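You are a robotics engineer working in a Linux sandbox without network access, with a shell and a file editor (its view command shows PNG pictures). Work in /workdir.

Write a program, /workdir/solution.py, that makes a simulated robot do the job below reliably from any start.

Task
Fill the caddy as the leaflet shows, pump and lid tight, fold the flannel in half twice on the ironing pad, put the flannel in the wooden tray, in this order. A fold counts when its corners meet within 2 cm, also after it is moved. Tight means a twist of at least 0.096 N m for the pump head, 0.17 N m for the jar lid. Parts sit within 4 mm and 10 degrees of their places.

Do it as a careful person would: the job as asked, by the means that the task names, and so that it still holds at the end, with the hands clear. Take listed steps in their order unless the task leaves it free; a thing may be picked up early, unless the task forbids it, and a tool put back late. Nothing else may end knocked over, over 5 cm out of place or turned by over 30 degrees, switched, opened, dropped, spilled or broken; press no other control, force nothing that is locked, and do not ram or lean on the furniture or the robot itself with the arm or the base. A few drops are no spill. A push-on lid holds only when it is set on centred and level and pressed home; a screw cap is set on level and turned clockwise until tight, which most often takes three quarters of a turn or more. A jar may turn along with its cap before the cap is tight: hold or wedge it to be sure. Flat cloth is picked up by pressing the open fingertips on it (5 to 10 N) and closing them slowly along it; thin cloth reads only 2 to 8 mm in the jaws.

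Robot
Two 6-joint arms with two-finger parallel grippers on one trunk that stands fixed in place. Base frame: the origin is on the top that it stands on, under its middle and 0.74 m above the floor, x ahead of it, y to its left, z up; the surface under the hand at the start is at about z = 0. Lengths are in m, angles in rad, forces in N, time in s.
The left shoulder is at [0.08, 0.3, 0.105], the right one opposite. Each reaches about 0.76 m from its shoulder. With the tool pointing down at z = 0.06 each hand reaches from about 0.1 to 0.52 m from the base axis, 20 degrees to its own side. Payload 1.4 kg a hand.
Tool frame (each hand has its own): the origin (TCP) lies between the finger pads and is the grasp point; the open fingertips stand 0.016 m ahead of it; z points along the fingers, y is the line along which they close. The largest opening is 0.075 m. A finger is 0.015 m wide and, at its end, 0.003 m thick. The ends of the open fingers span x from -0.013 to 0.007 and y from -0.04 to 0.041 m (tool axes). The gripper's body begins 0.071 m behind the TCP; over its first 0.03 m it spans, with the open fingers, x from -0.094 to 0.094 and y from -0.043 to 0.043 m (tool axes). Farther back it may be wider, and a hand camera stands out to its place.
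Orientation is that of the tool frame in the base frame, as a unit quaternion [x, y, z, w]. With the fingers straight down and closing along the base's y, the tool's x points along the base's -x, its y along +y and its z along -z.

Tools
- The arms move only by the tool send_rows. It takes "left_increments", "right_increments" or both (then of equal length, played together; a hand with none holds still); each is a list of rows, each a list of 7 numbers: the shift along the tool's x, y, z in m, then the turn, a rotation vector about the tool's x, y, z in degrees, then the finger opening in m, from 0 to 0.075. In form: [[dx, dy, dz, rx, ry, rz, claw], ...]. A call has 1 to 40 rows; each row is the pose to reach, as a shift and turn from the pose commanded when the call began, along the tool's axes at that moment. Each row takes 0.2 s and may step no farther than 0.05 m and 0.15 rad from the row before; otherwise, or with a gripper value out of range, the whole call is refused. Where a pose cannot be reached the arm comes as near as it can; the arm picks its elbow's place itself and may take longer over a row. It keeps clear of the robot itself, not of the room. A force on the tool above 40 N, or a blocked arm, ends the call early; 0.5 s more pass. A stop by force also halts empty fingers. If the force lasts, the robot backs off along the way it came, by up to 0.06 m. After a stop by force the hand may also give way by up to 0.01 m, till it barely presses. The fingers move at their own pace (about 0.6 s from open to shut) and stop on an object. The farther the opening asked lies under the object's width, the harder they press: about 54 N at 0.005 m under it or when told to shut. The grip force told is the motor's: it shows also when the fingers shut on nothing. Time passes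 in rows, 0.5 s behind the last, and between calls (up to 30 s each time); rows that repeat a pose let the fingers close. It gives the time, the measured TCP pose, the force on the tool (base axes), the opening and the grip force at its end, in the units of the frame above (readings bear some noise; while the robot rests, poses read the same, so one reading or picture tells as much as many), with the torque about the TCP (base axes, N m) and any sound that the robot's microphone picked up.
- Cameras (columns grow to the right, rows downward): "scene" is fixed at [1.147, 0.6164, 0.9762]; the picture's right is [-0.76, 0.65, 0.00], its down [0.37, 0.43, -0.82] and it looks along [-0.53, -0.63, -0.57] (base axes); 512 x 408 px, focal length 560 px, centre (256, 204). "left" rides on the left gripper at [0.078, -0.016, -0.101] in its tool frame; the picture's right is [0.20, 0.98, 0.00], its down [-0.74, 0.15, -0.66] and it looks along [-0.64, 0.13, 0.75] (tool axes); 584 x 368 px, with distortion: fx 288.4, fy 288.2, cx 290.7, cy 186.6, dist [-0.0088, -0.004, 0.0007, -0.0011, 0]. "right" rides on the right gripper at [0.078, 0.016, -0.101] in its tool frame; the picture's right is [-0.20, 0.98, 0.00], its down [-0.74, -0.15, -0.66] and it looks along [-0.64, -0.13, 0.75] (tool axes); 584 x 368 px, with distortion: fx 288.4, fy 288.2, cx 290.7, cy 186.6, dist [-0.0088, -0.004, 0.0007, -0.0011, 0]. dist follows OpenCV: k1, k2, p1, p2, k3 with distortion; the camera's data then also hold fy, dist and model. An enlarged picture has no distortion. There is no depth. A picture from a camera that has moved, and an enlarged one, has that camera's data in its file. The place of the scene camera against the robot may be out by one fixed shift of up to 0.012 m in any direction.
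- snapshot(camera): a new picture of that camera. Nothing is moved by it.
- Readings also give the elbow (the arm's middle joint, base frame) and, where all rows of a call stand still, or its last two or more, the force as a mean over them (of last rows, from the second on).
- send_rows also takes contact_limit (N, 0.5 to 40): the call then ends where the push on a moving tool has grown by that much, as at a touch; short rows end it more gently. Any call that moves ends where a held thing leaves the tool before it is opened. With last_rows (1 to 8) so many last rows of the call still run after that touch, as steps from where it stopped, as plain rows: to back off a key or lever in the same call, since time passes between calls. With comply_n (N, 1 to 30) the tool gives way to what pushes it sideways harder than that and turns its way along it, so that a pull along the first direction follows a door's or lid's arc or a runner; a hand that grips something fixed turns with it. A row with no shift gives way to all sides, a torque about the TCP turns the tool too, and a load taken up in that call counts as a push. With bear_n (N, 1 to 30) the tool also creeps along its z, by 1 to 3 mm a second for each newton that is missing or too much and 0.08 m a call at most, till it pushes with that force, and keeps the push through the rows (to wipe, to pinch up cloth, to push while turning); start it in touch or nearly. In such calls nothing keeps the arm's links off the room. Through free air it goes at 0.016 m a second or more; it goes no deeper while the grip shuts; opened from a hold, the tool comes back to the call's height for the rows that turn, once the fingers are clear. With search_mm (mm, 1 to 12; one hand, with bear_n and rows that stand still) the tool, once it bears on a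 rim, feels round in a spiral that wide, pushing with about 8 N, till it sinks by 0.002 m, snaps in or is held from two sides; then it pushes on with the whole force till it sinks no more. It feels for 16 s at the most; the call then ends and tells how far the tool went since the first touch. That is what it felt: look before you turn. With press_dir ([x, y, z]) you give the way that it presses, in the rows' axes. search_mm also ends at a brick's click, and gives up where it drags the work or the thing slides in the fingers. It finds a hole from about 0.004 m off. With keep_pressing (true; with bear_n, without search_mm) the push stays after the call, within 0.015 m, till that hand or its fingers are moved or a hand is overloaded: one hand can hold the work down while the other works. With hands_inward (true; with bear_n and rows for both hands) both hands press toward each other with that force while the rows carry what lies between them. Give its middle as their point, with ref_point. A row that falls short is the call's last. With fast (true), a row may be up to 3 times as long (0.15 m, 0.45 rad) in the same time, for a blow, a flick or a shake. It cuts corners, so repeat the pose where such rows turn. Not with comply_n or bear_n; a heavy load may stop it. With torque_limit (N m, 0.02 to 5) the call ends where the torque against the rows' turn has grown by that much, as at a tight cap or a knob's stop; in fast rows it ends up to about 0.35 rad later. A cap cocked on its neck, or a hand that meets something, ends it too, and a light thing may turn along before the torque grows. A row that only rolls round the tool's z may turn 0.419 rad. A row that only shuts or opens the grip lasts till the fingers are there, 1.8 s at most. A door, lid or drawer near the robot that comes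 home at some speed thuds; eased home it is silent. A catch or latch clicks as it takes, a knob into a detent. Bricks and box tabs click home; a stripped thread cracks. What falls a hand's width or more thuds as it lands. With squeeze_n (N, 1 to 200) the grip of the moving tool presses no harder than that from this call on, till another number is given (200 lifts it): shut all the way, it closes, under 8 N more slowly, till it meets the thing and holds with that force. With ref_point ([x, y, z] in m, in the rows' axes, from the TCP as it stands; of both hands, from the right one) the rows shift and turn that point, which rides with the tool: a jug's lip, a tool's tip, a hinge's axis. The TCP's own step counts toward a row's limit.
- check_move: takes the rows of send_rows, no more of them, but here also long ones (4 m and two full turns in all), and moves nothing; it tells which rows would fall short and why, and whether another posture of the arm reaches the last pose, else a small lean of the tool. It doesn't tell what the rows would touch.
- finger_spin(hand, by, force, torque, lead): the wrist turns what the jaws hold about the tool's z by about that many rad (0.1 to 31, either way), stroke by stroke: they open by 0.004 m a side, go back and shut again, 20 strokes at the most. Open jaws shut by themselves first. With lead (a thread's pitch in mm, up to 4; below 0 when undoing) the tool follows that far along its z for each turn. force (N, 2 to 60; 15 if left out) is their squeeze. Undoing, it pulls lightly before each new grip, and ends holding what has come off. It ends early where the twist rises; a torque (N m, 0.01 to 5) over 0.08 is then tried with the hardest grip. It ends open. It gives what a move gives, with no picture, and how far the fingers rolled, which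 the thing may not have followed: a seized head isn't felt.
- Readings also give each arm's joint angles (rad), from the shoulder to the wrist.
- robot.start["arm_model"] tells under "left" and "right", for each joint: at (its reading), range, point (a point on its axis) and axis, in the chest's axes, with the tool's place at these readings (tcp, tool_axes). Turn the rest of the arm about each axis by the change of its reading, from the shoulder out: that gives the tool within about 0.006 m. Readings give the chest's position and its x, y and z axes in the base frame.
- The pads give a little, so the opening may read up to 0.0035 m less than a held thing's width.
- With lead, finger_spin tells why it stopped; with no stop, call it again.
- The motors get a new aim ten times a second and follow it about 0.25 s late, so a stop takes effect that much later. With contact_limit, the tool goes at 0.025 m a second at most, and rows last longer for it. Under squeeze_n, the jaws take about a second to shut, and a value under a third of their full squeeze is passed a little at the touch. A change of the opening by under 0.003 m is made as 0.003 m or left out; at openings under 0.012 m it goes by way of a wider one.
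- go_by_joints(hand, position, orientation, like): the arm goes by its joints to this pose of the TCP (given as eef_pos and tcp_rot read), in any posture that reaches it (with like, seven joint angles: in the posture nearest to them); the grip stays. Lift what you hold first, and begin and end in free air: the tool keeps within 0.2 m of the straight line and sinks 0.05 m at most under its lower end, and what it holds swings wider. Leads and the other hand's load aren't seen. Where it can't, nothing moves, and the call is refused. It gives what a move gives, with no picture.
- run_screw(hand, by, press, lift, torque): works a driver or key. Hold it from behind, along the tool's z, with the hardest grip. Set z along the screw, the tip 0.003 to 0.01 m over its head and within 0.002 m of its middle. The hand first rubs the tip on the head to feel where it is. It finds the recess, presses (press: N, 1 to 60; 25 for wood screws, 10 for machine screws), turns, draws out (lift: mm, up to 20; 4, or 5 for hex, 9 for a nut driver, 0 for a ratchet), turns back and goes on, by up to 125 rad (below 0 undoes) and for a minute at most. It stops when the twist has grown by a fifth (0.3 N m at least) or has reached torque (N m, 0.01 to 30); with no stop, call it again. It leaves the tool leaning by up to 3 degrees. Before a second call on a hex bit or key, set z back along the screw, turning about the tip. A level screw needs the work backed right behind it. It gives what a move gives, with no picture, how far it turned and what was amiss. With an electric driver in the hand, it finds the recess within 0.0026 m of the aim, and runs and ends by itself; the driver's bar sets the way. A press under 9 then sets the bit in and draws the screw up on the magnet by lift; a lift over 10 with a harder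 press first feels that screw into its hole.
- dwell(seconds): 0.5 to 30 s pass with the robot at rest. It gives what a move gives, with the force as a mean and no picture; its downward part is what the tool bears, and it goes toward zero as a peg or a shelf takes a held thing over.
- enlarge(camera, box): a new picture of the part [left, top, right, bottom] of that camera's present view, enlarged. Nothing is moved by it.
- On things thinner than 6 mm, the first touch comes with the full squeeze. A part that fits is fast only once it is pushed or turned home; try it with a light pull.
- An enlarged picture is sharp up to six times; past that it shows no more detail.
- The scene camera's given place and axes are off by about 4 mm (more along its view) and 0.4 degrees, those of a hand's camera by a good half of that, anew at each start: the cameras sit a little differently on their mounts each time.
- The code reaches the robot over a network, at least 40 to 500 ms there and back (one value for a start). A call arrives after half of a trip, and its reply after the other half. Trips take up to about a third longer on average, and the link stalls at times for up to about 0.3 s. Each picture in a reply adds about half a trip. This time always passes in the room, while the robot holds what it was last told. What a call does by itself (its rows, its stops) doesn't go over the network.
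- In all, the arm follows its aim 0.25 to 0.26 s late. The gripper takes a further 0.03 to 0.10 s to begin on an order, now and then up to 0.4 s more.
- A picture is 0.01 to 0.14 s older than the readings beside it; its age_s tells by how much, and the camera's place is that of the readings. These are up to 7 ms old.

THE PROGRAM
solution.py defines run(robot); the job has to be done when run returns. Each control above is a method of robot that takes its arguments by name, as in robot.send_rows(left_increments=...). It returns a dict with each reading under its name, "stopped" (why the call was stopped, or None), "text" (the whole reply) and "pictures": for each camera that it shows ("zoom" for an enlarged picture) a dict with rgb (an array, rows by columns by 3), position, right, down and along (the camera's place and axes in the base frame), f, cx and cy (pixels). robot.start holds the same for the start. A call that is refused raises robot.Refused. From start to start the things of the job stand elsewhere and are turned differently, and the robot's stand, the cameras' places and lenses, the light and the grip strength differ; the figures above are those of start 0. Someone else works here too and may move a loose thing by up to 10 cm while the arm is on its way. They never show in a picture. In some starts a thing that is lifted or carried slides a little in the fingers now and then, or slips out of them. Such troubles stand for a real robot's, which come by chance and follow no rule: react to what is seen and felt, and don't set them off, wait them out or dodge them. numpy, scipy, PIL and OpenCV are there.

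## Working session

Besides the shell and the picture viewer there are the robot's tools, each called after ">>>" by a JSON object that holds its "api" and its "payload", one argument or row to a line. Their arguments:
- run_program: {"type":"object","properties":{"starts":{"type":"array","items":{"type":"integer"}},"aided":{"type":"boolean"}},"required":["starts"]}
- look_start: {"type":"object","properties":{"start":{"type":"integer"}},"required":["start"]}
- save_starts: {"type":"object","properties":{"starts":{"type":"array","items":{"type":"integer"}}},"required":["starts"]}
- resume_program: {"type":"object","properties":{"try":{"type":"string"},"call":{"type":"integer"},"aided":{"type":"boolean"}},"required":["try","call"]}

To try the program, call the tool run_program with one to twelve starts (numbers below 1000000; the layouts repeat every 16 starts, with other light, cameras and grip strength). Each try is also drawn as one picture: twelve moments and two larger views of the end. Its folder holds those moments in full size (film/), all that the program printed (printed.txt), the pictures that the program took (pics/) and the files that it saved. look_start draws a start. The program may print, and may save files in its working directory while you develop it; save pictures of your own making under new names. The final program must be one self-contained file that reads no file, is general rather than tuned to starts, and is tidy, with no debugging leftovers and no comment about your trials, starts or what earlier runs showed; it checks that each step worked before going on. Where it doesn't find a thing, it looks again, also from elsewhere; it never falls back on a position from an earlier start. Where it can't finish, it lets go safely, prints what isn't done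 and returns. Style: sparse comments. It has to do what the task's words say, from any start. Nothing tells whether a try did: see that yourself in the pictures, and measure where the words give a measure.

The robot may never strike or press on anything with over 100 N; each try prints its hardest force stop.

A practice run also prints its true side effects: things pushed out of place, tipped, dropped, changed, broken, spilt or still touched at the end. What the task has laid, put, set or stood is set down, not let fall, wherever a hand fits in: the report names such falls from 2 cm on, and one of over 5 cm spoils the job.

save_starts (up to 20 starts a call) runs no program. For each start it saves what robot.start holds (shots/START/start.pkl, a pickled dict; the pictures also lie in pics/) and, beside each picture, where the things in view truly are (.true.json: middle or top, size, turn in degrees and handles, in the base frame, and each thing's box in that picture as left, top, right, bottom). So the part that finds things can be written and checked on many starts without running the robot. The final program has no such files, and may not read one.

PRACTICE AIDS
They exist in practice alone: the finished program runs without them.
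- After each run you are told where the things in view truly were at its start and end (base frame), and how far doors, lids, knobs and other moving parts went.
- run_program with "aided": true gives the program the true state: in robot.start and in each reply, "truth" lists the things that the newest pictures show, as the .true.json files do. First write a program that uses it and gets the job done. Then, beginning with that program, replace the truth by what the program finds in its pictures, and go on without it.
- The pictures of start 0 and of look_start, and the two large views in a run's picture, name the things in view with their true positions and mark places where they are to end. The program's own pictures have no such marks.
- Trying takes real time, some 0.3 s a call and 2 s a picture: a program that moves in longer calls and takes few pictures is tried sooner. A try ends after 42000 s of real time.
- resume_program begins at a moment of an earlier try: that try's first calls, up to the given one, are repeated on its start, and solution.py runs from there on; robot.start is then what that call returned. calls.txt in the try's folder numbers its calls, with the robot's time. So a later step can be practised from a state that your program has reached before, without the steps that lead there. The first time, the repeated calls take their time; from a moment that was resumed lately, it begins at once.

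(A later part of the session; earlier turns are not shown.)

View /workdir/dev/v.png

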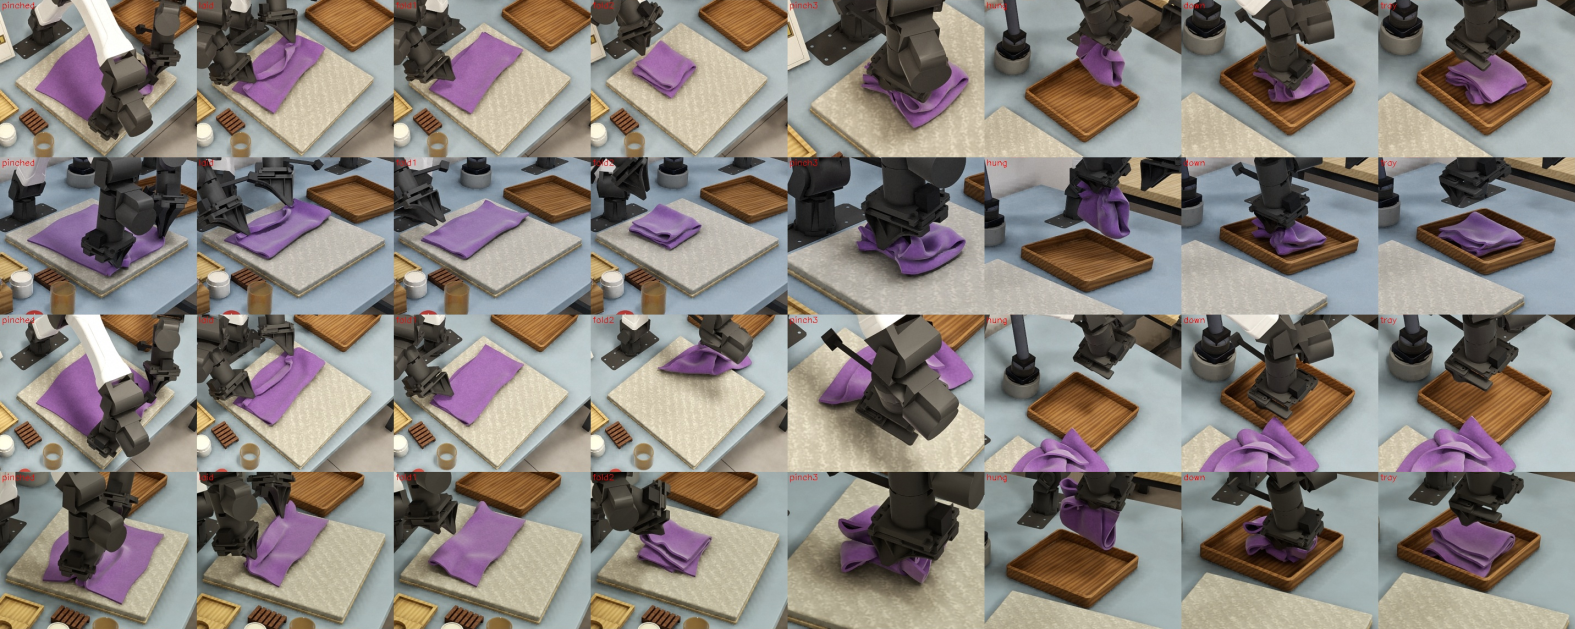

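```bash
cd /workdir; wc -l src/*.py dev/*.py; cat dev/xb.py; cat dev/xa.py
```

```text
   107 src/p1_geo.py
   233 src/p2_shapes.py
   114 src/p3_view.py
   224 src/p4_map.py
   257 src/p5_arm.py
   157 src/p6_eyes.py
   252 src/p7_job.py
    71 dev/base0.py
     1 dev/ck.py
    48 dev/devutil.py
     9 dev/e1.py
    30 dev/e2.py
    31 dev/e3.py
    20 dev/e4.py
    19 dev/e5.py
     7 dev/g2.py
     6 dev/grid.py
    15 dev/k1.py
    26 dev/kin.py
     3 dev/lib.py
    25 dev/m1.py
    10 dev/m2.py
    29 dev/m3.py
    20 dev/m4.py
    21 dev/m5.py
    25 dev/m6.py
    18 dev/m7.py
    36 dev/m8.py
    17 dev/meas.py
    14 dev/plot.py
     9 dev/sh.py
    17 dev/sheet.py
    72 dev/shim.py
     8 dev/sub.py
    28 dev/t1.py
    24 dev/t2.py
    26 dev/t3.py
    18 dev/t4.py
    19 dev/t5.py
    34 dev/t6.py
    14 dev/t7.py
    17 dev/t8.py
   218 dev/vis0.py
    24 dev/x1.py
    31 dev/x2.py
    24 dev/x3.py
    46 dev/x4.py
    50 dev/x5.py
    71 dev/x6.py
    15 dev/x7.py
    23 dev/x8.py
    49 dev/x9.py
    79 dev/xa.py
    60 dev/xb.py
   148 dev/xc.py
    47 dev/xr.py
  3016 total
def fold1_mid(eyes,R,L,inset=.04,low=.014,lean=15,off=.001,w=.07,tilt=(0,32)):
    u,v=axes();A=(R,L);yaw=heading(u)-90
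    for a,s,(i,j),b in zip(A,(1,-1),((0,3),(1,2)),tilt):
        c=corners();m=(c[i]+c[j])/2+s*inset*v+off*u;m[2]=.025
        if s<0: m=m+((tip(R)-m)@u)*u
        nip(eyes,a,ctool(m,yaw,0,b),w,6)
    shot(eyes,'pinched');c=corners();log('@ halves',I([(c[i]-tip(a))@u for a,k in zip(A,((0,3),(1,2))) for i in k]))
    lift0(A,.025*Z);P=place_of(eyes.world['pad']);m=(tip(R)+tip(L))/2;half=(tip(L)-tip(R))@v/2+.001;m=m*[1,1,0]+((P-m)@u)*u+.02*v
    K=lambda s,z,a:[posed(leaned(ctool(m,yaw,0,b),u,a),m+s*u+k*half*v+(.022+z)*Z) for k,b in zip((-1,1),tilt)]
    go=lambda ks,st:move(A,list(zip(*[K(*k) for k in ks])),st)
    go([(0,.09,15),(.01,.145,35),(.04,.145,40)],.015);shot(eyes,'hung',m+.04*u,.19,.18);log('@ hung',rel1(u,v),'tilt',[round(np.degrees(np.arcsin(-a.pose[:3,2]@v))) for a in A])
    go([(.03,.12,40),(-.035,.085,35),(-.07,.045,(35+lean)/2),(-.085,low,lean)],.011);shot(eyes,'laid');log('@ laid',rel1(u,v))
    open_up(A,.035,[[-.02*a.pose[:3,2],-.03*a.pose[:3,2]+.04*Z] for a in A]);L.go(ctool([.25,.3,.12],0));shot(eyes,'fold1');ckpt(eyes)
    log('@ FOLD1 mid',rel1(u,v))
def fold1_near(eyes,R,L,depth=.045,D=.055,lean=40,inset=.04,low=.042):
    u,v=axes();A=(R,L);yaw=heading(u);d=unit(u+v)
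    c=corners();c[:,2]=.025;w=D+.012;p=c[1]-(D-w/2)*d
    nip(eyes,L,ctool(p,yaw-45,0,least_pitch(L,p,yaw-45,0,.25)),w,6,-d)
    c=corners();c[:,2]=.025;w=depth+.012;p=c[0]+inset*v-(depth-w/2)*u
    nip(eyes,R,posed(leaned(ctool(p,yaw-90),-u,3),p),w,6,-u)
    lift0(A,.012*Z);move(A,[[shift(.035*u+.008*Z+.012*v)@a.pose] for a in A],.012);shot(eyes,'pinched')
    c=corners();v=unit((c[2]-c[3])*[1,1,0]);u=np.cross(v,Z);yaw=heading(u);c[:,2]=0
    H=[(.282-(tip(a)-c[i])@u,(tip(a)-c[i])@v) for a,i in zip(A,(3,2))];log('@ held',I(H))
    Q=[c[i]+h[0]*u+h[1]*v+low*Z for h,i in zip(H,(3,2))]
    G=[posed(leaned(ctool(Q[0],yaw-90),u,lean),Q[0]),posed(leaned(ctool(Q[1],yaw-135),unit(u-v),lean),Q[1])]
    move(A,[[shift(-.02*u+.015*Z)@a.pose] for a in A],.012)
    move(A,[arc(a.pose,g,.07,6) for a,g in zip(A,G)]);both_settle(A,G);shot(eyes,'hung');shot(eyes,'laid')
    log('@ tips',I([tip(a)-q for a,q in zip(A,Q)]),[round(180-np.degrees(tilt_of(a.pose))) for a in A])
    open_up(A,.03,[[-.03*a.pose[:3,2],-.045*a.pose[:3,2]+.03*Z] for a in A]);L.go(ctool([.25,.3,.12],0));shot(eyes,'fold1');ckpt(eyes)
    log('@ FOLD1 near',rel1(u,v))
def strip():
    "corners: right end (low, top), left end (low, top); u toward the open edge"
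    c=corners();v=unit((c[1]+c[2]-c[0]-c[3])*[1,1,0]);u=np.cross(v,Z);mid=carry(to_map(),np.array([STATE['truth']['flannel']['centre']]))[0]
    return c,u,v,np.sign((c.mean(0)-mid)@u)
def fold2_lean(eyes,R,depth=.05,over=.005,lean=45,off=.05,low=.05,force=8):
    c,u,v,s=strip();c[:,2]=.031;a=(c[1]+c[2])/2;w=min(depth+.012+abs((c[1]-c[2])@v)/2,.075);p=a-s*off*u-(depth-w/2)*v
    nip(eyes,R,posed(leaned(level_tool(R,p,v),-v,6),p),w,force,-v)
    side=np.clip(.31-(p[0]-s*.02),0,.04)
    lift0((R,),.012*Z);move((R,),[[shift(.06*v+.01*Z)@R.pose]],.012);shot(eyes,'pinch2')
    c=corners();b=(c[0]+c[3])/2*[1,1,0]+low*Z
    held=.282-(tip(R)-b)@v;log('@ EDGE held',I([held,(tip(R)-a)@u]));q=b-s*off*u+(held-over)*v
    move((R,),[[shift(-.02*v+.015*Z)@R.pose]],.012)
    B=posed(leaned(ctool(q,heading(u)),v,lean),q)
    move((R,),[arc(R.pose,B,.07,6)]);both_settle((R,),[B]);shot(eyes,'laid2');log('@ tip',I(tip(R)-q),'lean %.0f'%np.degrees(np.arcsin(R.pose[:3,2]@v)))
    back=-R.pose[:3,2];open_up((R,),.03,[[.03*back,.06*back+.01*Z,.07*back+.04*Z]]);shot(eyes,'fold2');log('@ FOLD2',relm(u,v),worst());ckpt(eyes)
    return u,v,s
def carry_edge(eyes,R,u,v,s,depth,lam,off=.045,lean=20):
    c=corners();before=(c-c.mean(0));a=c.mean(0);a=a+((c@v).min()-a@v)*v;w=min(depth+.01,.075);p=a-s*off*u+(depth-w/2)*v;p[2]=.025+w/2*np.sin(lam*DEG)
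    nip(eyes,R,posed(leaned(ctool(p,heading(u)),v,lam),p),w,8,v);shot(eyes,'pinch3',tip(R),.1,.05);T=R.pose;lift0((R,),.03*Z)
    tray=eyes.world['tray'];rot=wrap(yaw_of(tray)-heading(u)*DEG,np.pi/2);Q=turn(Z,rot)[:3,:3];d=Q@v;h=.16
    q=place_of(tray)*[1,1,0]+s*(.07-off)*(Q@u);K=lambda x,z,a:posed(leaned(ctool(q,heading(Q@u)),d,a),q+x*d+z*Z)
    move((R,),[[posed(leaned(T,v,15),tips(T)*[1,1,0]+.05*v+.11*Z),posed(leaned(T,v,15),tips(T)*[1,1,0]+.1*v+h*Z),K(.045,h,35)]],.018);shot(eyes,'hung',q,.15,.15);log('@ hung',relm(Q@u,d))
    move((R,),[[K(.045,.12,35),K(.01,.08,35),K(-.022,.045,(35+lean)/2),K(-.035,.022,lean)]],.011);shot(eyes,'down',q,.15,.05)
    back=-R.pose[:3,2];open_up((R,),.05,[[.03*back,.05*back+.04*Z]]);shot(eyes,'tray',q,.15,.05);c=corners();after=(c-c.mean(0))@Q
    log('@ CARRY',depth,lam,'change',I([[(after-before)[i]@u,(after-before)[i]@v] for i in (3,0,1,2)]),'z',I(c[[3,0,1,2],2]),worst())
def experiment(robot):
    world,eyes,R,L=quick(robot);V=variant()
    (fold1_mid,fold1_near)[V%2](eyes,R,L)
    u,v,s=fold2_lean(eyes,R)
    carry_edge(eyes,R,u,v,s,(.045,.06)[V//2%2],(10,18,26)[V//4%3])
def nip(eyes,arm,T,w,force=7,stay=0*Z,need=1.5,look=True):
    "stay: the direction of the finger that keeps its place"
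    p=tips(T)
    for k in range(3):
        arm.claw=w;arm.gripping=False
        if not k:
            arm.go(raised(T,.04))
            if look: eyes.look([eyes.hand(arm),eyes.around(eyes.world['pad'],.19)])
        arm.glide(raised(T,.007),8*MM);arm.settle(raised(T,.006),END,.7*MM,2)
        pd=lambda:(-arm.command[2,:3]).tolist()
        arm.send([[0]*6+[w]]*8,bear_n=force,press_dir=pd(),squeeze_n=40)
        a=tip(arm);arm.claw=0;arm.gripping=True
        for j in range(5):
            e=arm.command[:3,:3].T@stay/2;w0=arm.width;claws=[x for x in np.arange(w0-.008,.013,-.008)]+[0,0,0]
            if arm.send([(e*(w0-max(x-.008,.006))+e/max(norm(e),1e-9)*.004).tolist()+[0,0,0,x] for x in claws],bear_n=force,press_dir=pd()): break
        log('@ NIP',arm.name,'at',I(a-p),'drift',I(tip(arm)-a),'w %.1f'%(arm.width*1000))
        if arm.width>need*MM: return True
        arm.jaws(w);arm.glide(raised(arm.pose,.025));arm.command=arm.reading
def lift0(A,by):
    move(A,[[shift(by)@a.pose] for a in A],.012)
    for a in A: a.command=a.reading
def heading(d): return np.degrees(np.arctan2(d[1],d[0]))
def brush(eyes,R,p,d,length,z):
    p=p*[1,1,0]+z*Z;T=level_tool(R,p,d);R.claw=0;R.gripping=False;R.go(raised(T,.04))
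    R.glide(raised(T,.002),.012);move((R,),[[shift(length*d)@T,shift((length+.01)*d+.04*Z)@T]],.012);eyes.around(eyes.world['pad'],.19)
def fold1_mid(eyes,R,L,inset=.045,low=.016,lean=20,off=-.006,w=.07):
    u,v=axes();A=(R,L);yaw=heading(u)-90;tilt=(0,25)
    for a,s,(i,j),b in zip(A,(1,-1),((0,3),(1,2)),tilt):
        c=corners();m=(c[i]+c[j])/2+s*inset*v+off*u;m[2]=.025
        if s<0: m=m+((tip(R)-m)@u)*u
        nip(eyes,a,ctool(m,yaw,0,b),w,6)
    shot(eyes,'pinched');c=corners();log('@ halves',I([(c[i]-tip(a))@u for a,k in zip(A,((0,3),(1,2))) for i in k]),'side',I([(c[i]-tip(a))@v for a,k in zip(A,((0,3),(1,2))) for i in k]))
    lift0(A,.025*Z);P=place_of(eyes.world['pad']);m=(tip(R)+tip(L))/2;half=(tip(L)-tip(R))@v/2-.001;m=m*[1,1,0]+((P-m)@u)*u+.01*v
    K=lambda s,z,a:[posed(leaned(ctool(m,yaw,0,b),u,a),m+s*u+k*half*v+(.022+z)*Z) for k,b in zip((-1,1),tilt)]
    go=lambda ks,st:move(A,list(zip(*[K(*k) for k in ks])),st)
    go([(0,.09,15),(.02,.15,35),(.07,.15,40)],.018);shot(eyes,'hung',m+.07*u,.19,.18);log('@ hung',rel1(u,v))
    go([(.05,.118,40),(-.04,.075,35),(-.085,.04,(35+lean)/2),(-.105,low,lean)],.014);shot(eyes,'laid');log('@ laid',rel1(u,v))
    open_up(A,.035,[[-.02*a.pose[:3,2],-.04*a.pose[:3,2]+.03*Z] for a in A]);L.go(ctool([.25,.3,.12],0));shot(eyes,'fold1');ckpt(eyes)
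    log('@ FOLD1',low,lean,rel1(u,v))
def fold2_lean(eyes,R,depth,over,lean=45,off=.05,low=.05):
    c=corners();c[:,2]=.031;u,v=axes();a=c[1]+max((c[2]-c[1])@v,0)*v*0;w=min(depth+.012,.075);p=a-off*u-(depth-w/2)*v
    nip(eyes,R,posed(leaned(level_tool(R,p,v),-v,6),p),w,8,-v)
    lift0((R,),.012*Z);move((R,),[[shift(.06*v+.01*Z)@R.pose]],.012);shot(eyes,'pinch2')
    c=corners();b=c[0]*[1,1,0]+low*Z
    held=.282-(tip(R)-b)@v;log('@ EDGE held',I([held,(tip(R)-a)@u]));q=b-off*u+(held-over)*v
    move((R,),[[shift(-.02*v+.015*Z)@R.pose]],.012)
    B=posed(leaned(ctool(q,heading(u)),v,lean),q)
    move((R,),[arc(R.pose,B,.07,6)]);both_settle((R,),[B]);shot(eyes,'laid2');log('@ tip',I(tip(R)-q),'lean %.0f'%np.degrees(np.arcsin(R.pose[:3,2]@v)))
    back=-R.pose[:3,2];open_up((R,),.03,[[.03*back,.06*back+.01*Z,.07*back+.04*Z]]);shot(eyes,'fold2');log('@ FOLD2',depth,over,relm(u,v),worst());ckpt(eyes)
    return u,v
def relay(eyes,R,u,v,kind):
    c=corners();top=(c[1]+c[2])/2;low=(c[0]+c[3])/2;over=(low-top)@v
    if over<.025: return
    if kind: w=.06;p=c[1]-.045*u+.012*v;T=level_tool(R,p*[1,1,0]+.031*Z,u);stay=-u
    else: w=.058;p=c[1]-.05*u+.017*v;p[2]=.031;T=posed(leaned(level_tool(R,p,v),v,6),p);stay=v
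    nip(eyes,R,T,w,8,stay);shot(eyes,'regrip');k=corners();log('@ low moved',I((k[0]+k[3])/2-low))
    by=((k[0]+k[3])/2-top)*[1,1,0]+(p+stay*(w/2-.005)-tip(R))*[1,1,0];T=R.pose;lift0((R,),.015*Z+.005*v)
    G=posed(T,(tips(T)+by)*[1,1,0]+.047*Z)
    move((R,),[[shift(.035*v+.04*Z)@G,shift(.012*v+.02*Z)@G,G]],.012);both_settle((R,),[G]);shot(eyes,'relaid')
    open_up((R,),.045,[[.02*Z-.012*stay,.06*Z-.012*stay]]);shot(eyes,'relay');log('@ RELAY',kind,relm(u,v),worst());ckpt(eyes)
def carry_diag(eyes,R,u,v,depth,bear):
    c=corners();d=unit(v-u);p=c.mean(0)+depth*d;p[2]=.038;before=(c-c.mean(0));w=.075
    nip(eyes,R,level_tool(R,p,unit(u+v)),w,8);shot(eyes,'pinch3');T=R.pose;lift0((R,),.03*Z)
    tray=eyes.world['tray'];rot=wrap(yaw_of(tray)-heading(u)*DEG-45*DEG,np.pi/2)+45*DEG;Q=turn(Z,rot)[:3,:3];d2=Q@d
    q=place_of(tray)*[1,1,0]+(depth-.105)*d2;G=posed(turn(Z,rot)@T,q+.024*Z);h=.14+(.1-depth)*.5;sw=(.1-depth)*d2
    move((R,),[[posed(T,tips(T)*[1,1,0]+h*Z),posed(G,q+h*Z+sw)]],.02);shot(eyes,'hung',q,.15,.15)
    move((R,),[[posed(G,q+.07*Z+.5*sw),G]],.012);shot(eyes,'down',q,.15,.05);R.claw=w;R.gripping=False
    if bear:
        pd=lambda:(-R.command[2,:3]).tolist();R.send([[0]*7]*5,bear_n=4,press_dir=pd());R.send([[0]*6+[x] for x in np.arange(.022,.07,.008)],bear_n=4,press_dir=pd())
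        R.claw=R.width
    else: R.send([[0]*6+[x] for x in np.arange(.022,.07,.008)]);R.claw=R.width
    move((R,),[[raised(R.pose,.06)]],.012);shot(eyes,'tray',q,.15,.05);c=corners();after=(c-c.mean(0))@Q
    log('@ CARRY',depth,bear,'change',I([[(after-before)[i]@u,(after-before)[i]@v] for i in (3,0,1,2)]),'z',I(c[:,2]),worst())
def experiment(robot):
    world,eyes,R,L=quick(robot);V=variant()
    fold1_mid(eyes,R,L,low=(.012,.022)[V%2],lean=(15,45)[V//2%2])
    u,v=fold2_lean(eyes,R,(.045,.06)[V//2%2],.055 if V%3==2 else 0)
    if V%3==2: relay(eyes,R,u,v,V%2)
    carry_diag(eyes,R,u,v,(.045,.07,.1)[V//4%3],V%2)
```

```bash
cd /workdir; cat runs/026_start9/log.txt | cut -c1-220 | tail -90
```

```text
[7 13] CKPT 7 survey
[8 20]    send_rows 19 {} l p[ 420.3 -156.6   80.2] F[-4.2  6.2 -0.7] M[-0.07  0.   -0.08] w66.9 g0  
[10 20] look#3 cpu 1.3  dis7 soa7 sha7 pad8 fin10 || cad10 res10 tea8 jar7 blo9 sha8 pad8 tra6 lea9 ERR bottle[3 5 0] jar[3 5 0] holder[ 3  5 -1] tealight[2 5 0] shade[ 2  6 -1] dish[3 6 0] rest[2 5 0] soap[2 7 0] lid[4 
[11 23]    send_rows 6 {} l p[ 418.6 -162.4   51.4] F[ 1.7 -1.9  0.5] M[ 0.04  0.03 -0.02] w66.9 g0  
[12 26]    send_rows 8 {'bear_n': 6, 'press_dir': [0.54, 0.01, 0.84], 'squeeze_n': 40} l p[ 419.1 -163.3   48.1] F[ 1.2 -0.7  5.6] M[-0.13  0.11 -0.11] w66.9 g0  
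[13 28]    send_rows 9 {'bear_n': 6, 'press_dir': [0.55, 0.02, 0.83]} l p[ 405.2 -193.9   48.5] F[ 0.9 -1.4  7.9] M[ 0.04  0.09 -0.03] w4.2 g54  
[13 28] @ NIP left at [1,-1,2] drift [-13,-31,0] w 4.2
[14 31]    send_rows 11 {} r p[ 447.6 -388.6   83.5] F[ 0.   0.2 -0.1] M[-0.02  0.03  0.03] w57.0 g0  
[16 31] look#4 cpu 0.2  cad9 dis4 res8 hol1 soa5 sha0 pad10 lea10 fin10 || cad10 res10 tea8 jar7 blo10 sha8 pad8 tra8 lea10 ERR bottle[3 5 0] jar[3 5 0] holder[ 3  5 -1] tealight[2 5 0] shade[ 2  6 -1] dish[3 6 0] rest[2
[17 33]    send_rows 7 {} r p[ 448.9 -388.4   49.2] F[-3.1  1.2 -0.4] M[-0.03 -0.03  0.03] w57.0 g0  
[18 34]    send_rows 1 {} r p[ 449.1 -388.6   45.8] F[ 1.4 -1.1  1.1] M[0.   0.04 0.05] w57.0 g0  
[19 35]    send_rows 1 {} r p[ 447.5 -387.6   45. ] F[-4.9  1.7 -1.6] M[-0.02 -0.07  0.01] w57.0 g0  
[20 37]    send_rows 8 {'bear_n': 6, 'press_dir': [0.04, 0.1, 0.99], 'squeeze_n': 40} r p[ 448.3 -389.1   37.1] F[ 1.9 -1.1  6.5] M[-0.04  0.19  0.03] w57.0 g0  
[21 39]    send_rows 8 {'bear_n': 6, 'press_dir': [0.05, 0.09, 0.99]} r p[ 427.7 -390.7   37.3] F[-0.5  0.   6.7] M[ 0.01  0.01 -0.01] w4.2 g53  
[21 39] @ NIP right at [0,0,-2] drift [-20,-1,1] w 4.2
[22 40]    send_rows 2 {} l p[ 405.3 -193.7   48.9] F[-2.6  4.6  2.1] M[-0.02  0.   -0.03] w4.5 g35 r p[ 422.2 -390.6   40.5] F[-3.2  0.6  0.7] M[ 0.07 -0.1  -0.02] w4.5 g36  
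[23 42]    send_rows 4 {} l p[ 425.3 -185.2   48.4] F[-3.3  3.7  1.1] M[-0.04 -0.01  0.05] w4.5 g36 r p[ 451.5 -376.    43.3] F[-2.9  0.9 -1.2] M[ 0.05 -0.02 -0.01] w4.5 g35  
[24 42] # pinched [[470,-409,31],[434,-186,24],[179,-179,25],[226,-454,25]] top 0.045 0.95
[24 42] @ held [[41,41],[33,-48]]
[25 43]    send_rows 3 {} l p[ 417.3 -182.4   50.7] F[ 1.8 -2.2  0. ] M[ 0.    0.02 -0.02] w4.5 g36 r p[ 435.8 -378.1   54.7] F[ 2.2 -0.9 -0.4] M[ 0.06 -0.06 -0.03] w4.5 g36  
[26 47]    send_rows 19 {} l p[ 213.5 -214.9   70.8] F[ 0.6 -0.8 -0.2] M[-0.03  0.06  0.08] w4.2 g35 r p[ 245.5 -407.4   45.2] F[0.8 0.5 0.2] M[-0.01  0.18 -0.06] w4.2 g34  left hand out of reach, approached as far as th
[27 48]    send_rows 1 {} l p[ 213.5 -214.9   70.8] F[ 0.1 -2.1  1.1] M[-0.05  0.05  0.08] w4.2 g35 r p[ 245.2 -407.    43.7] F[ 1.3 -1.5  2.1] M[ 0.06  0.19 -0.01] w4.2 g34  left hand out of reach, approached as far as 
[28 49]    send_rows 1 {} l p[ 213.5 -214.9   70.8] F[ 0.1 -1.9  0.4] M[-0.05  0.06  0.08] w4.2 g34 r p[ 245.2 -406.9   42.6] F[0.3 0.5 1.3] M[-0.02  0.12 -0.04] w4.2 g34  left hand out of reach, approached as far as the
[29 49] # hung [[271,-442,46],[223,-224,40],[179,-179,25],[226,-454,25]] top 0.06 0.52
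[30 49] # laid [[271,-442,46],[223,-224,40],[179,-179,25],[226,-454,25]] top 0.06 0.52
[30 49] @ tips [[0,0,0],[3,4,6]] [38, 38]
[31 50]    send_rows 3 {} l p[ 213.3 -213.8   69.1] F[ 0.7 -1.8  1. ] M[-0.02  0.03  0.02] w30.3 g0 r p[ 245.3 -406.9   42.3] F[ 0.3 -0.2  0.4] M[ 0.01  0.04 -0.03] w30.3 g0  
[32 51]    send_rows 7 {} l p[ 213.2 -213.4   69.7] F[-0.2 -6.8  0.1] M[-0.01  0.02  0.02] w30.3 g0 r p[ 239.2 -405.6   48.9] F[ 0.7  0.7 -1. ] M[-0.01  0.02 -0.04] w30.3 g0  left hand out of reach, approached as far as 
[33 57]    send_rows 25 {} l p[255.9 294.9 143. ] F[ 2.4 -0.3  2.1] M[-0.02  0.01 -0.07] w30.3 g0  
[34 57] # fold1 [[234,-449,57],[176,-184,37],[179,-179,25],[226,-455,25]] top 0.057 0.53
[34 57] CKPT 34 
[34 57] @ FOLD1 near [[-9,-5,-32],[4,4,-12]]
[35 62]    send_rows 21 {} r p[ 232.7 -200.9   87.2] F[-1.9 -2.7 -1.8] M[0.03 0.02 0.06] w64.2 g0  
[37 62] look#5 cpu 0.2  sha10 pad10 tra7 fin9 || cad10 res10 tea8 jar7 blo9 sha8 pad9 tra9 lea10 ERR bottle[3 5 0] jar[3 5 0] holder[ 3  5 -1] tealight[2 6 0] shade[ 2  6 -1] dish[3 6 0] rest[2 5 0] soap[2 7 0] lid[4 5 0
[38 64]    send_rows 7 {} r p[ 235.2 -198.9   57. ] F[-0.1  0.5  0.4] M[ 0.01  0.05 -0.02] w64.2 g0  
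[39 65]    send_rows 1 {} r p[ 234.2 -199.2   53.5] F[0.1 0.  0.8] M[ 0.03  0.03 -0.02] w64.2 g0  
[40 66]    send_rows 1 {} r p[ 234.2 -198.    52.9] F[ 0.4 -0.4  0. ] M[0.   0.03 0.04] w64.2 g0  
[41 68]    send_rows 8 {'bear_n': 8, 'press_dir': [-0.01, 0.16, 0.99], 'squeeze_n': 40} r p[ 234.7 -197.8   43.2] F[0.4 1.  8.3] M[-0.18 -0.06  0.02] w64.2 g0  
[42 70]    send_rows 9 {'bear_n': 8, 'press_dir': [-0.0, 0.16, 0.99]} r p[ 237.1 -224.6   47.7] F[ 1.   1.5 11.3] M[ 0.15 -0.03  0.07] w10.8 g30  
[42 70] @ NIP right at [1,0,-4] drift [3,-26,5] w 10.8
[43 71]    send_rows 2 {} r p[ 234.8 -229.3   52.7] F[-3.  -0.9  3.6] M[ 0.16 -0.05  0.09] w9.0 g34  
[44 73]    send_rows 6 {} r p[ 230.  -174.9   56.8] F[ 0.5 -0.6 -0.4] M[0.02 0.07 0.09] w8.7 g31  
[45 73] # pinch2 [[278,-162,67],[186,-143,50],[188,-148,44],[219,-391,49]] top 0.068 0.33
[45 73] @ EDGE held [169,49]
[46 74]    send_rows 3 {} r p[ 233.3 -190.9   69.5] F[-0.1  1.5 -0.9] M[ 0.05 -0.04  0.02] w8.7 g31  
[47 77]    send_rows 12 {} r p[ 270.7 -123.4   52.8] F[-0.5 -0.2  0.8] M[-0.21  0.   -0.05] w7.8 g32  
[48 77] # laid2 [[322,-128,60],[233,-102,83],[231,-101,72],[196,-305,39]] top 0.083 0.31
[48 77] @ tip [1,0,0] lean 44
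[49 79]    send_rows 3 {} r p[ 271.4 -120.6   54.5] F[-0.3  0.   1.1] M[-0.11 -0.01  0.03] w29.7 g0  
[50 81]    send_rows 9 {} r p[ 276.1 -169.8  142.4] F[ 0.3  0.  -1.4] M[ 0.07 -0.04  0.05] w29.7 g0  
[51 81] # fold2 [[330,-116,45],[229,-58,56],[225,-62,36],[197,-306,38]] top 0.067 0.38
[51 81] @ FOLD2 [[-79,-159,38],[87,4,45],[-1,79,56],[-6,76,36]] 250
[51 81] CKPT 51 
[52 83]    send_rows 6 {} r p[ 314.4 -277.    88.1] F[ 0.  -0.5 -1.7] M[0.07 0.03 0.01] w54.9 g0  
[54 83] look#6 cpu 0.2  pad6 tra8 fin10 || cad10 res10 tea8 jar7 blo9 sha8 pad9 tra9 lea10 ERR bottle[3 5 0] jar[3 5 0] holder[ 3  5 -1] tealight[2 6 0] shade[ 2  6 -1] dish[3 6 0] rest[2 5 0] soap[2 7 0] lid[4 5 0] cadd
[55 86]    send_rows 7 {} r p[ 315.9 -278.    57.2] F[-0.4  0.  -0.1] M[ 0.02  0.01 -0.03] w54.9 g0  
[56 86]    send_rows 1 {} r p[ 313.3 -279.4   53.1] F[1.4 0.3 0.9] M[ 0.    0.05 -0.06] w54.9 g0  
[57 87]    send_rows 1 {} r p[ 314.3 -279.8   52.3] F[ 0.2  0.6 -0.3] M[ 0.03  0.01 -0.02] w54.9 g0  
[58 89]    send_rows 8 {'bear_n': 8, 'press_dir': [-0.02, -0.39, 0.92], 'squeeze_n': 40} r p[ 316.6 -279.6   45.1] F[1.1 0.2 7.9] M[-0.16 -0.03  0.12] w54.6 g0  
[59 92]    send_rows 8 {'bear_n': 8, 'press_dir': [-0.01, -0.39, 0.92]} r p[ 310.7 -254.9   33.1] F[1.2 0.1 3.5] M[-0.01  0.03  0.06] w0.0 g0  
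[59 92] @ NIP right at [2,-1,-3] drift [-7,25,-12] w 0.0
[60 93]    send_rows 2 {} r p[ 306.8 -235.6   45. ] F[1.2 3.4 7.4] M[-0.05  0.04  0.01] w54.3 g0  
[61 94]    send_rows 2 {} r p[ 306.5 -245.7   51.1] F[ 0.1  0.9 -2.1] M[ 0.07 -0.02 -0.07] w54.9 g0  
[62 96]    send_rows 7 {} r p[ 316.7 -281.8   56.4] F[ 0.8  0.3 -0.8] M[ 0.02 -0.01  0.  ] w54.9 g0  
[63 97]    send_rows 1 {} r p[ 315.6 -281.9   55.5] F[2.6 0.3 0.7] M[ 0.02 -0.02  0.01] w54.9 g0  
[64 98]    send_rows 1 {} r p[ 314.4 -280.3   53.8] F[-1.1  0.2 -0.4] M[-0.02 -0.01  0.01] w54.9 g0  
[65 100]    send_rows 8 {'bear_n': 8, 'press_dir': [-0.02, -0.39, 0.92], 'squeeze_n': 40} r p[ 316.1 -280.3   45.2] F[ 3.1 -1.4  7.5] M[-0.21 -0.04  0.06] w54.6 g0  
[66 103]    send_rows 8 {'bear_n': 8, 'press_dir': [-0.02, -0.38, 0.92]} r p[ 309.7 -252.6   33.1] F[ 1.9 -0.8  4.3] M[-0.01 -0.02  0.02] w0.0 g5  
[66 103] @ NIP right at [2,-1,-3] drift [-7,28,-12] w 0.0
[67 104]    send_rows 2 {} r p[ 305.8 -232.8   45.4] F[1.3 2.1 7.2] M[0.02 0.02 0.01] w54.9 g0  
[68 105]    send_rows 2 {} r p[ 306.2 -245.3   51.7] F[ 2.  -0.3 -0.7] M[ 0.11 -0.01 -0.06] w55.5 g0  
[69 107]    send_rows 7 {} r p[ 315.8 -280.4   57.1] F[-1.9  0.   0.1] M[ 0.01 -0.04 -0.01] w55.5 g0  
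[70 108]    send_rows 1 {} r p[ 315.3 -281.2   54.8] F[-4.5  2.3 -0.3] M[-0.07 -0.01 -0.05] w55.5 g0  
[71 109]    send_rows 1 {} r p[ 315.  -281.2   53.7] F[ 1.8 -0.3  1.2] M[-0.05  0.01  0.04] w55.5 g0  
[72 111]    send_rows 8 {'bear_n': 8, 'press_dir': [-0.02, -0.39, 0.92], 'squeeze_n': 40} r p[ 316.3 -280.6   45.2] F[ 2.  -1.5  7.1] M[-0.13  0.03  0.05] w55.2 g0  
[73 114]    send_rows 8 {'bear_n': 8, 'press_dir': [-0.02, -0.38, 0.92]} r p[ 310.5 -254.2   32.9] F[ 1.3 -0.5  4.7] M[-0.01 -0.04  0.01] w0.0 g39  
[73 114] @ NIP right at [2,-2,-3] drift [-7,27,-12] w 0.0
[74 115]    send_rows 2 {} r p[ 306.8 -235.    45.2] F[1.4 1.7 7.3] M[ 0.05 -0.06 -0.02] w54.0 g0  
[75 116]    send_rows 2 {} r p[ 306.5 -246.4   51.2] F[-0.1 -0.1 -0.9] M[ 0.05 -0.06 -0.05] w54.6 g0  
[76 116] # pinch3 [[325,-102,40],[229,-58,57],[225,-62,36],[232,-306,30]] top 0.069 0.37
[77 117]    send_rows 3 {} r p[ 307.6 -247.7   81.4] F[ 0.  -0.2 -0.6] M[ 0.06 -0.01 -0.05] w54.6 g0  
[78 122]    send_rows 22 {} r p[165.1  65.7 166.6] F[-0.2 -1.4 -0.9] M[0.01 0.02 0.03] w54.6 g0  
[79 122] # hung [[325,-101,39],[229,-58,57],[225,-62,36],[232,-306,29]] top 0.07 0.37
[79 122] @ hung [[-35,-172,29],[75,25,39],[-18,75,57],[-22,72,36]]
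[80 126]    send_rows 15 {} r p[172.8  -9.1  34.1] F[ 0.5  0.5 -0.3] M[0.   0.03 0.  ] w54.6 g0  
[81 126] # down [[325,-101,39],[229,-59,55],[225,-62,36],[232,-306,29]] top 0.07 0.37
[82 127]    send_rows 3 {} r p[173.3  -9.5  33.6] F[ 0.2 -1.  -0.3] M[0.01 0.03 0.  ] w50.4 g0  
[83 129]    send_rows 8 {} r p[173.1 -28.5 117.6] F[-0.5  0.5 -0.8] M[ 0.01 -0.06 -0.02] w50.4 g0  
[84 129] # tray [[325,-101,39],[229,-58,56],[225,-62,36],[232,-306,29]] top 0.07 0.37
[84 129] @ CARRY 0.045 26 change [[45,-13],[-12,21],[-17,-4],[-16,-4]] z [29,39,56,36] 248
```

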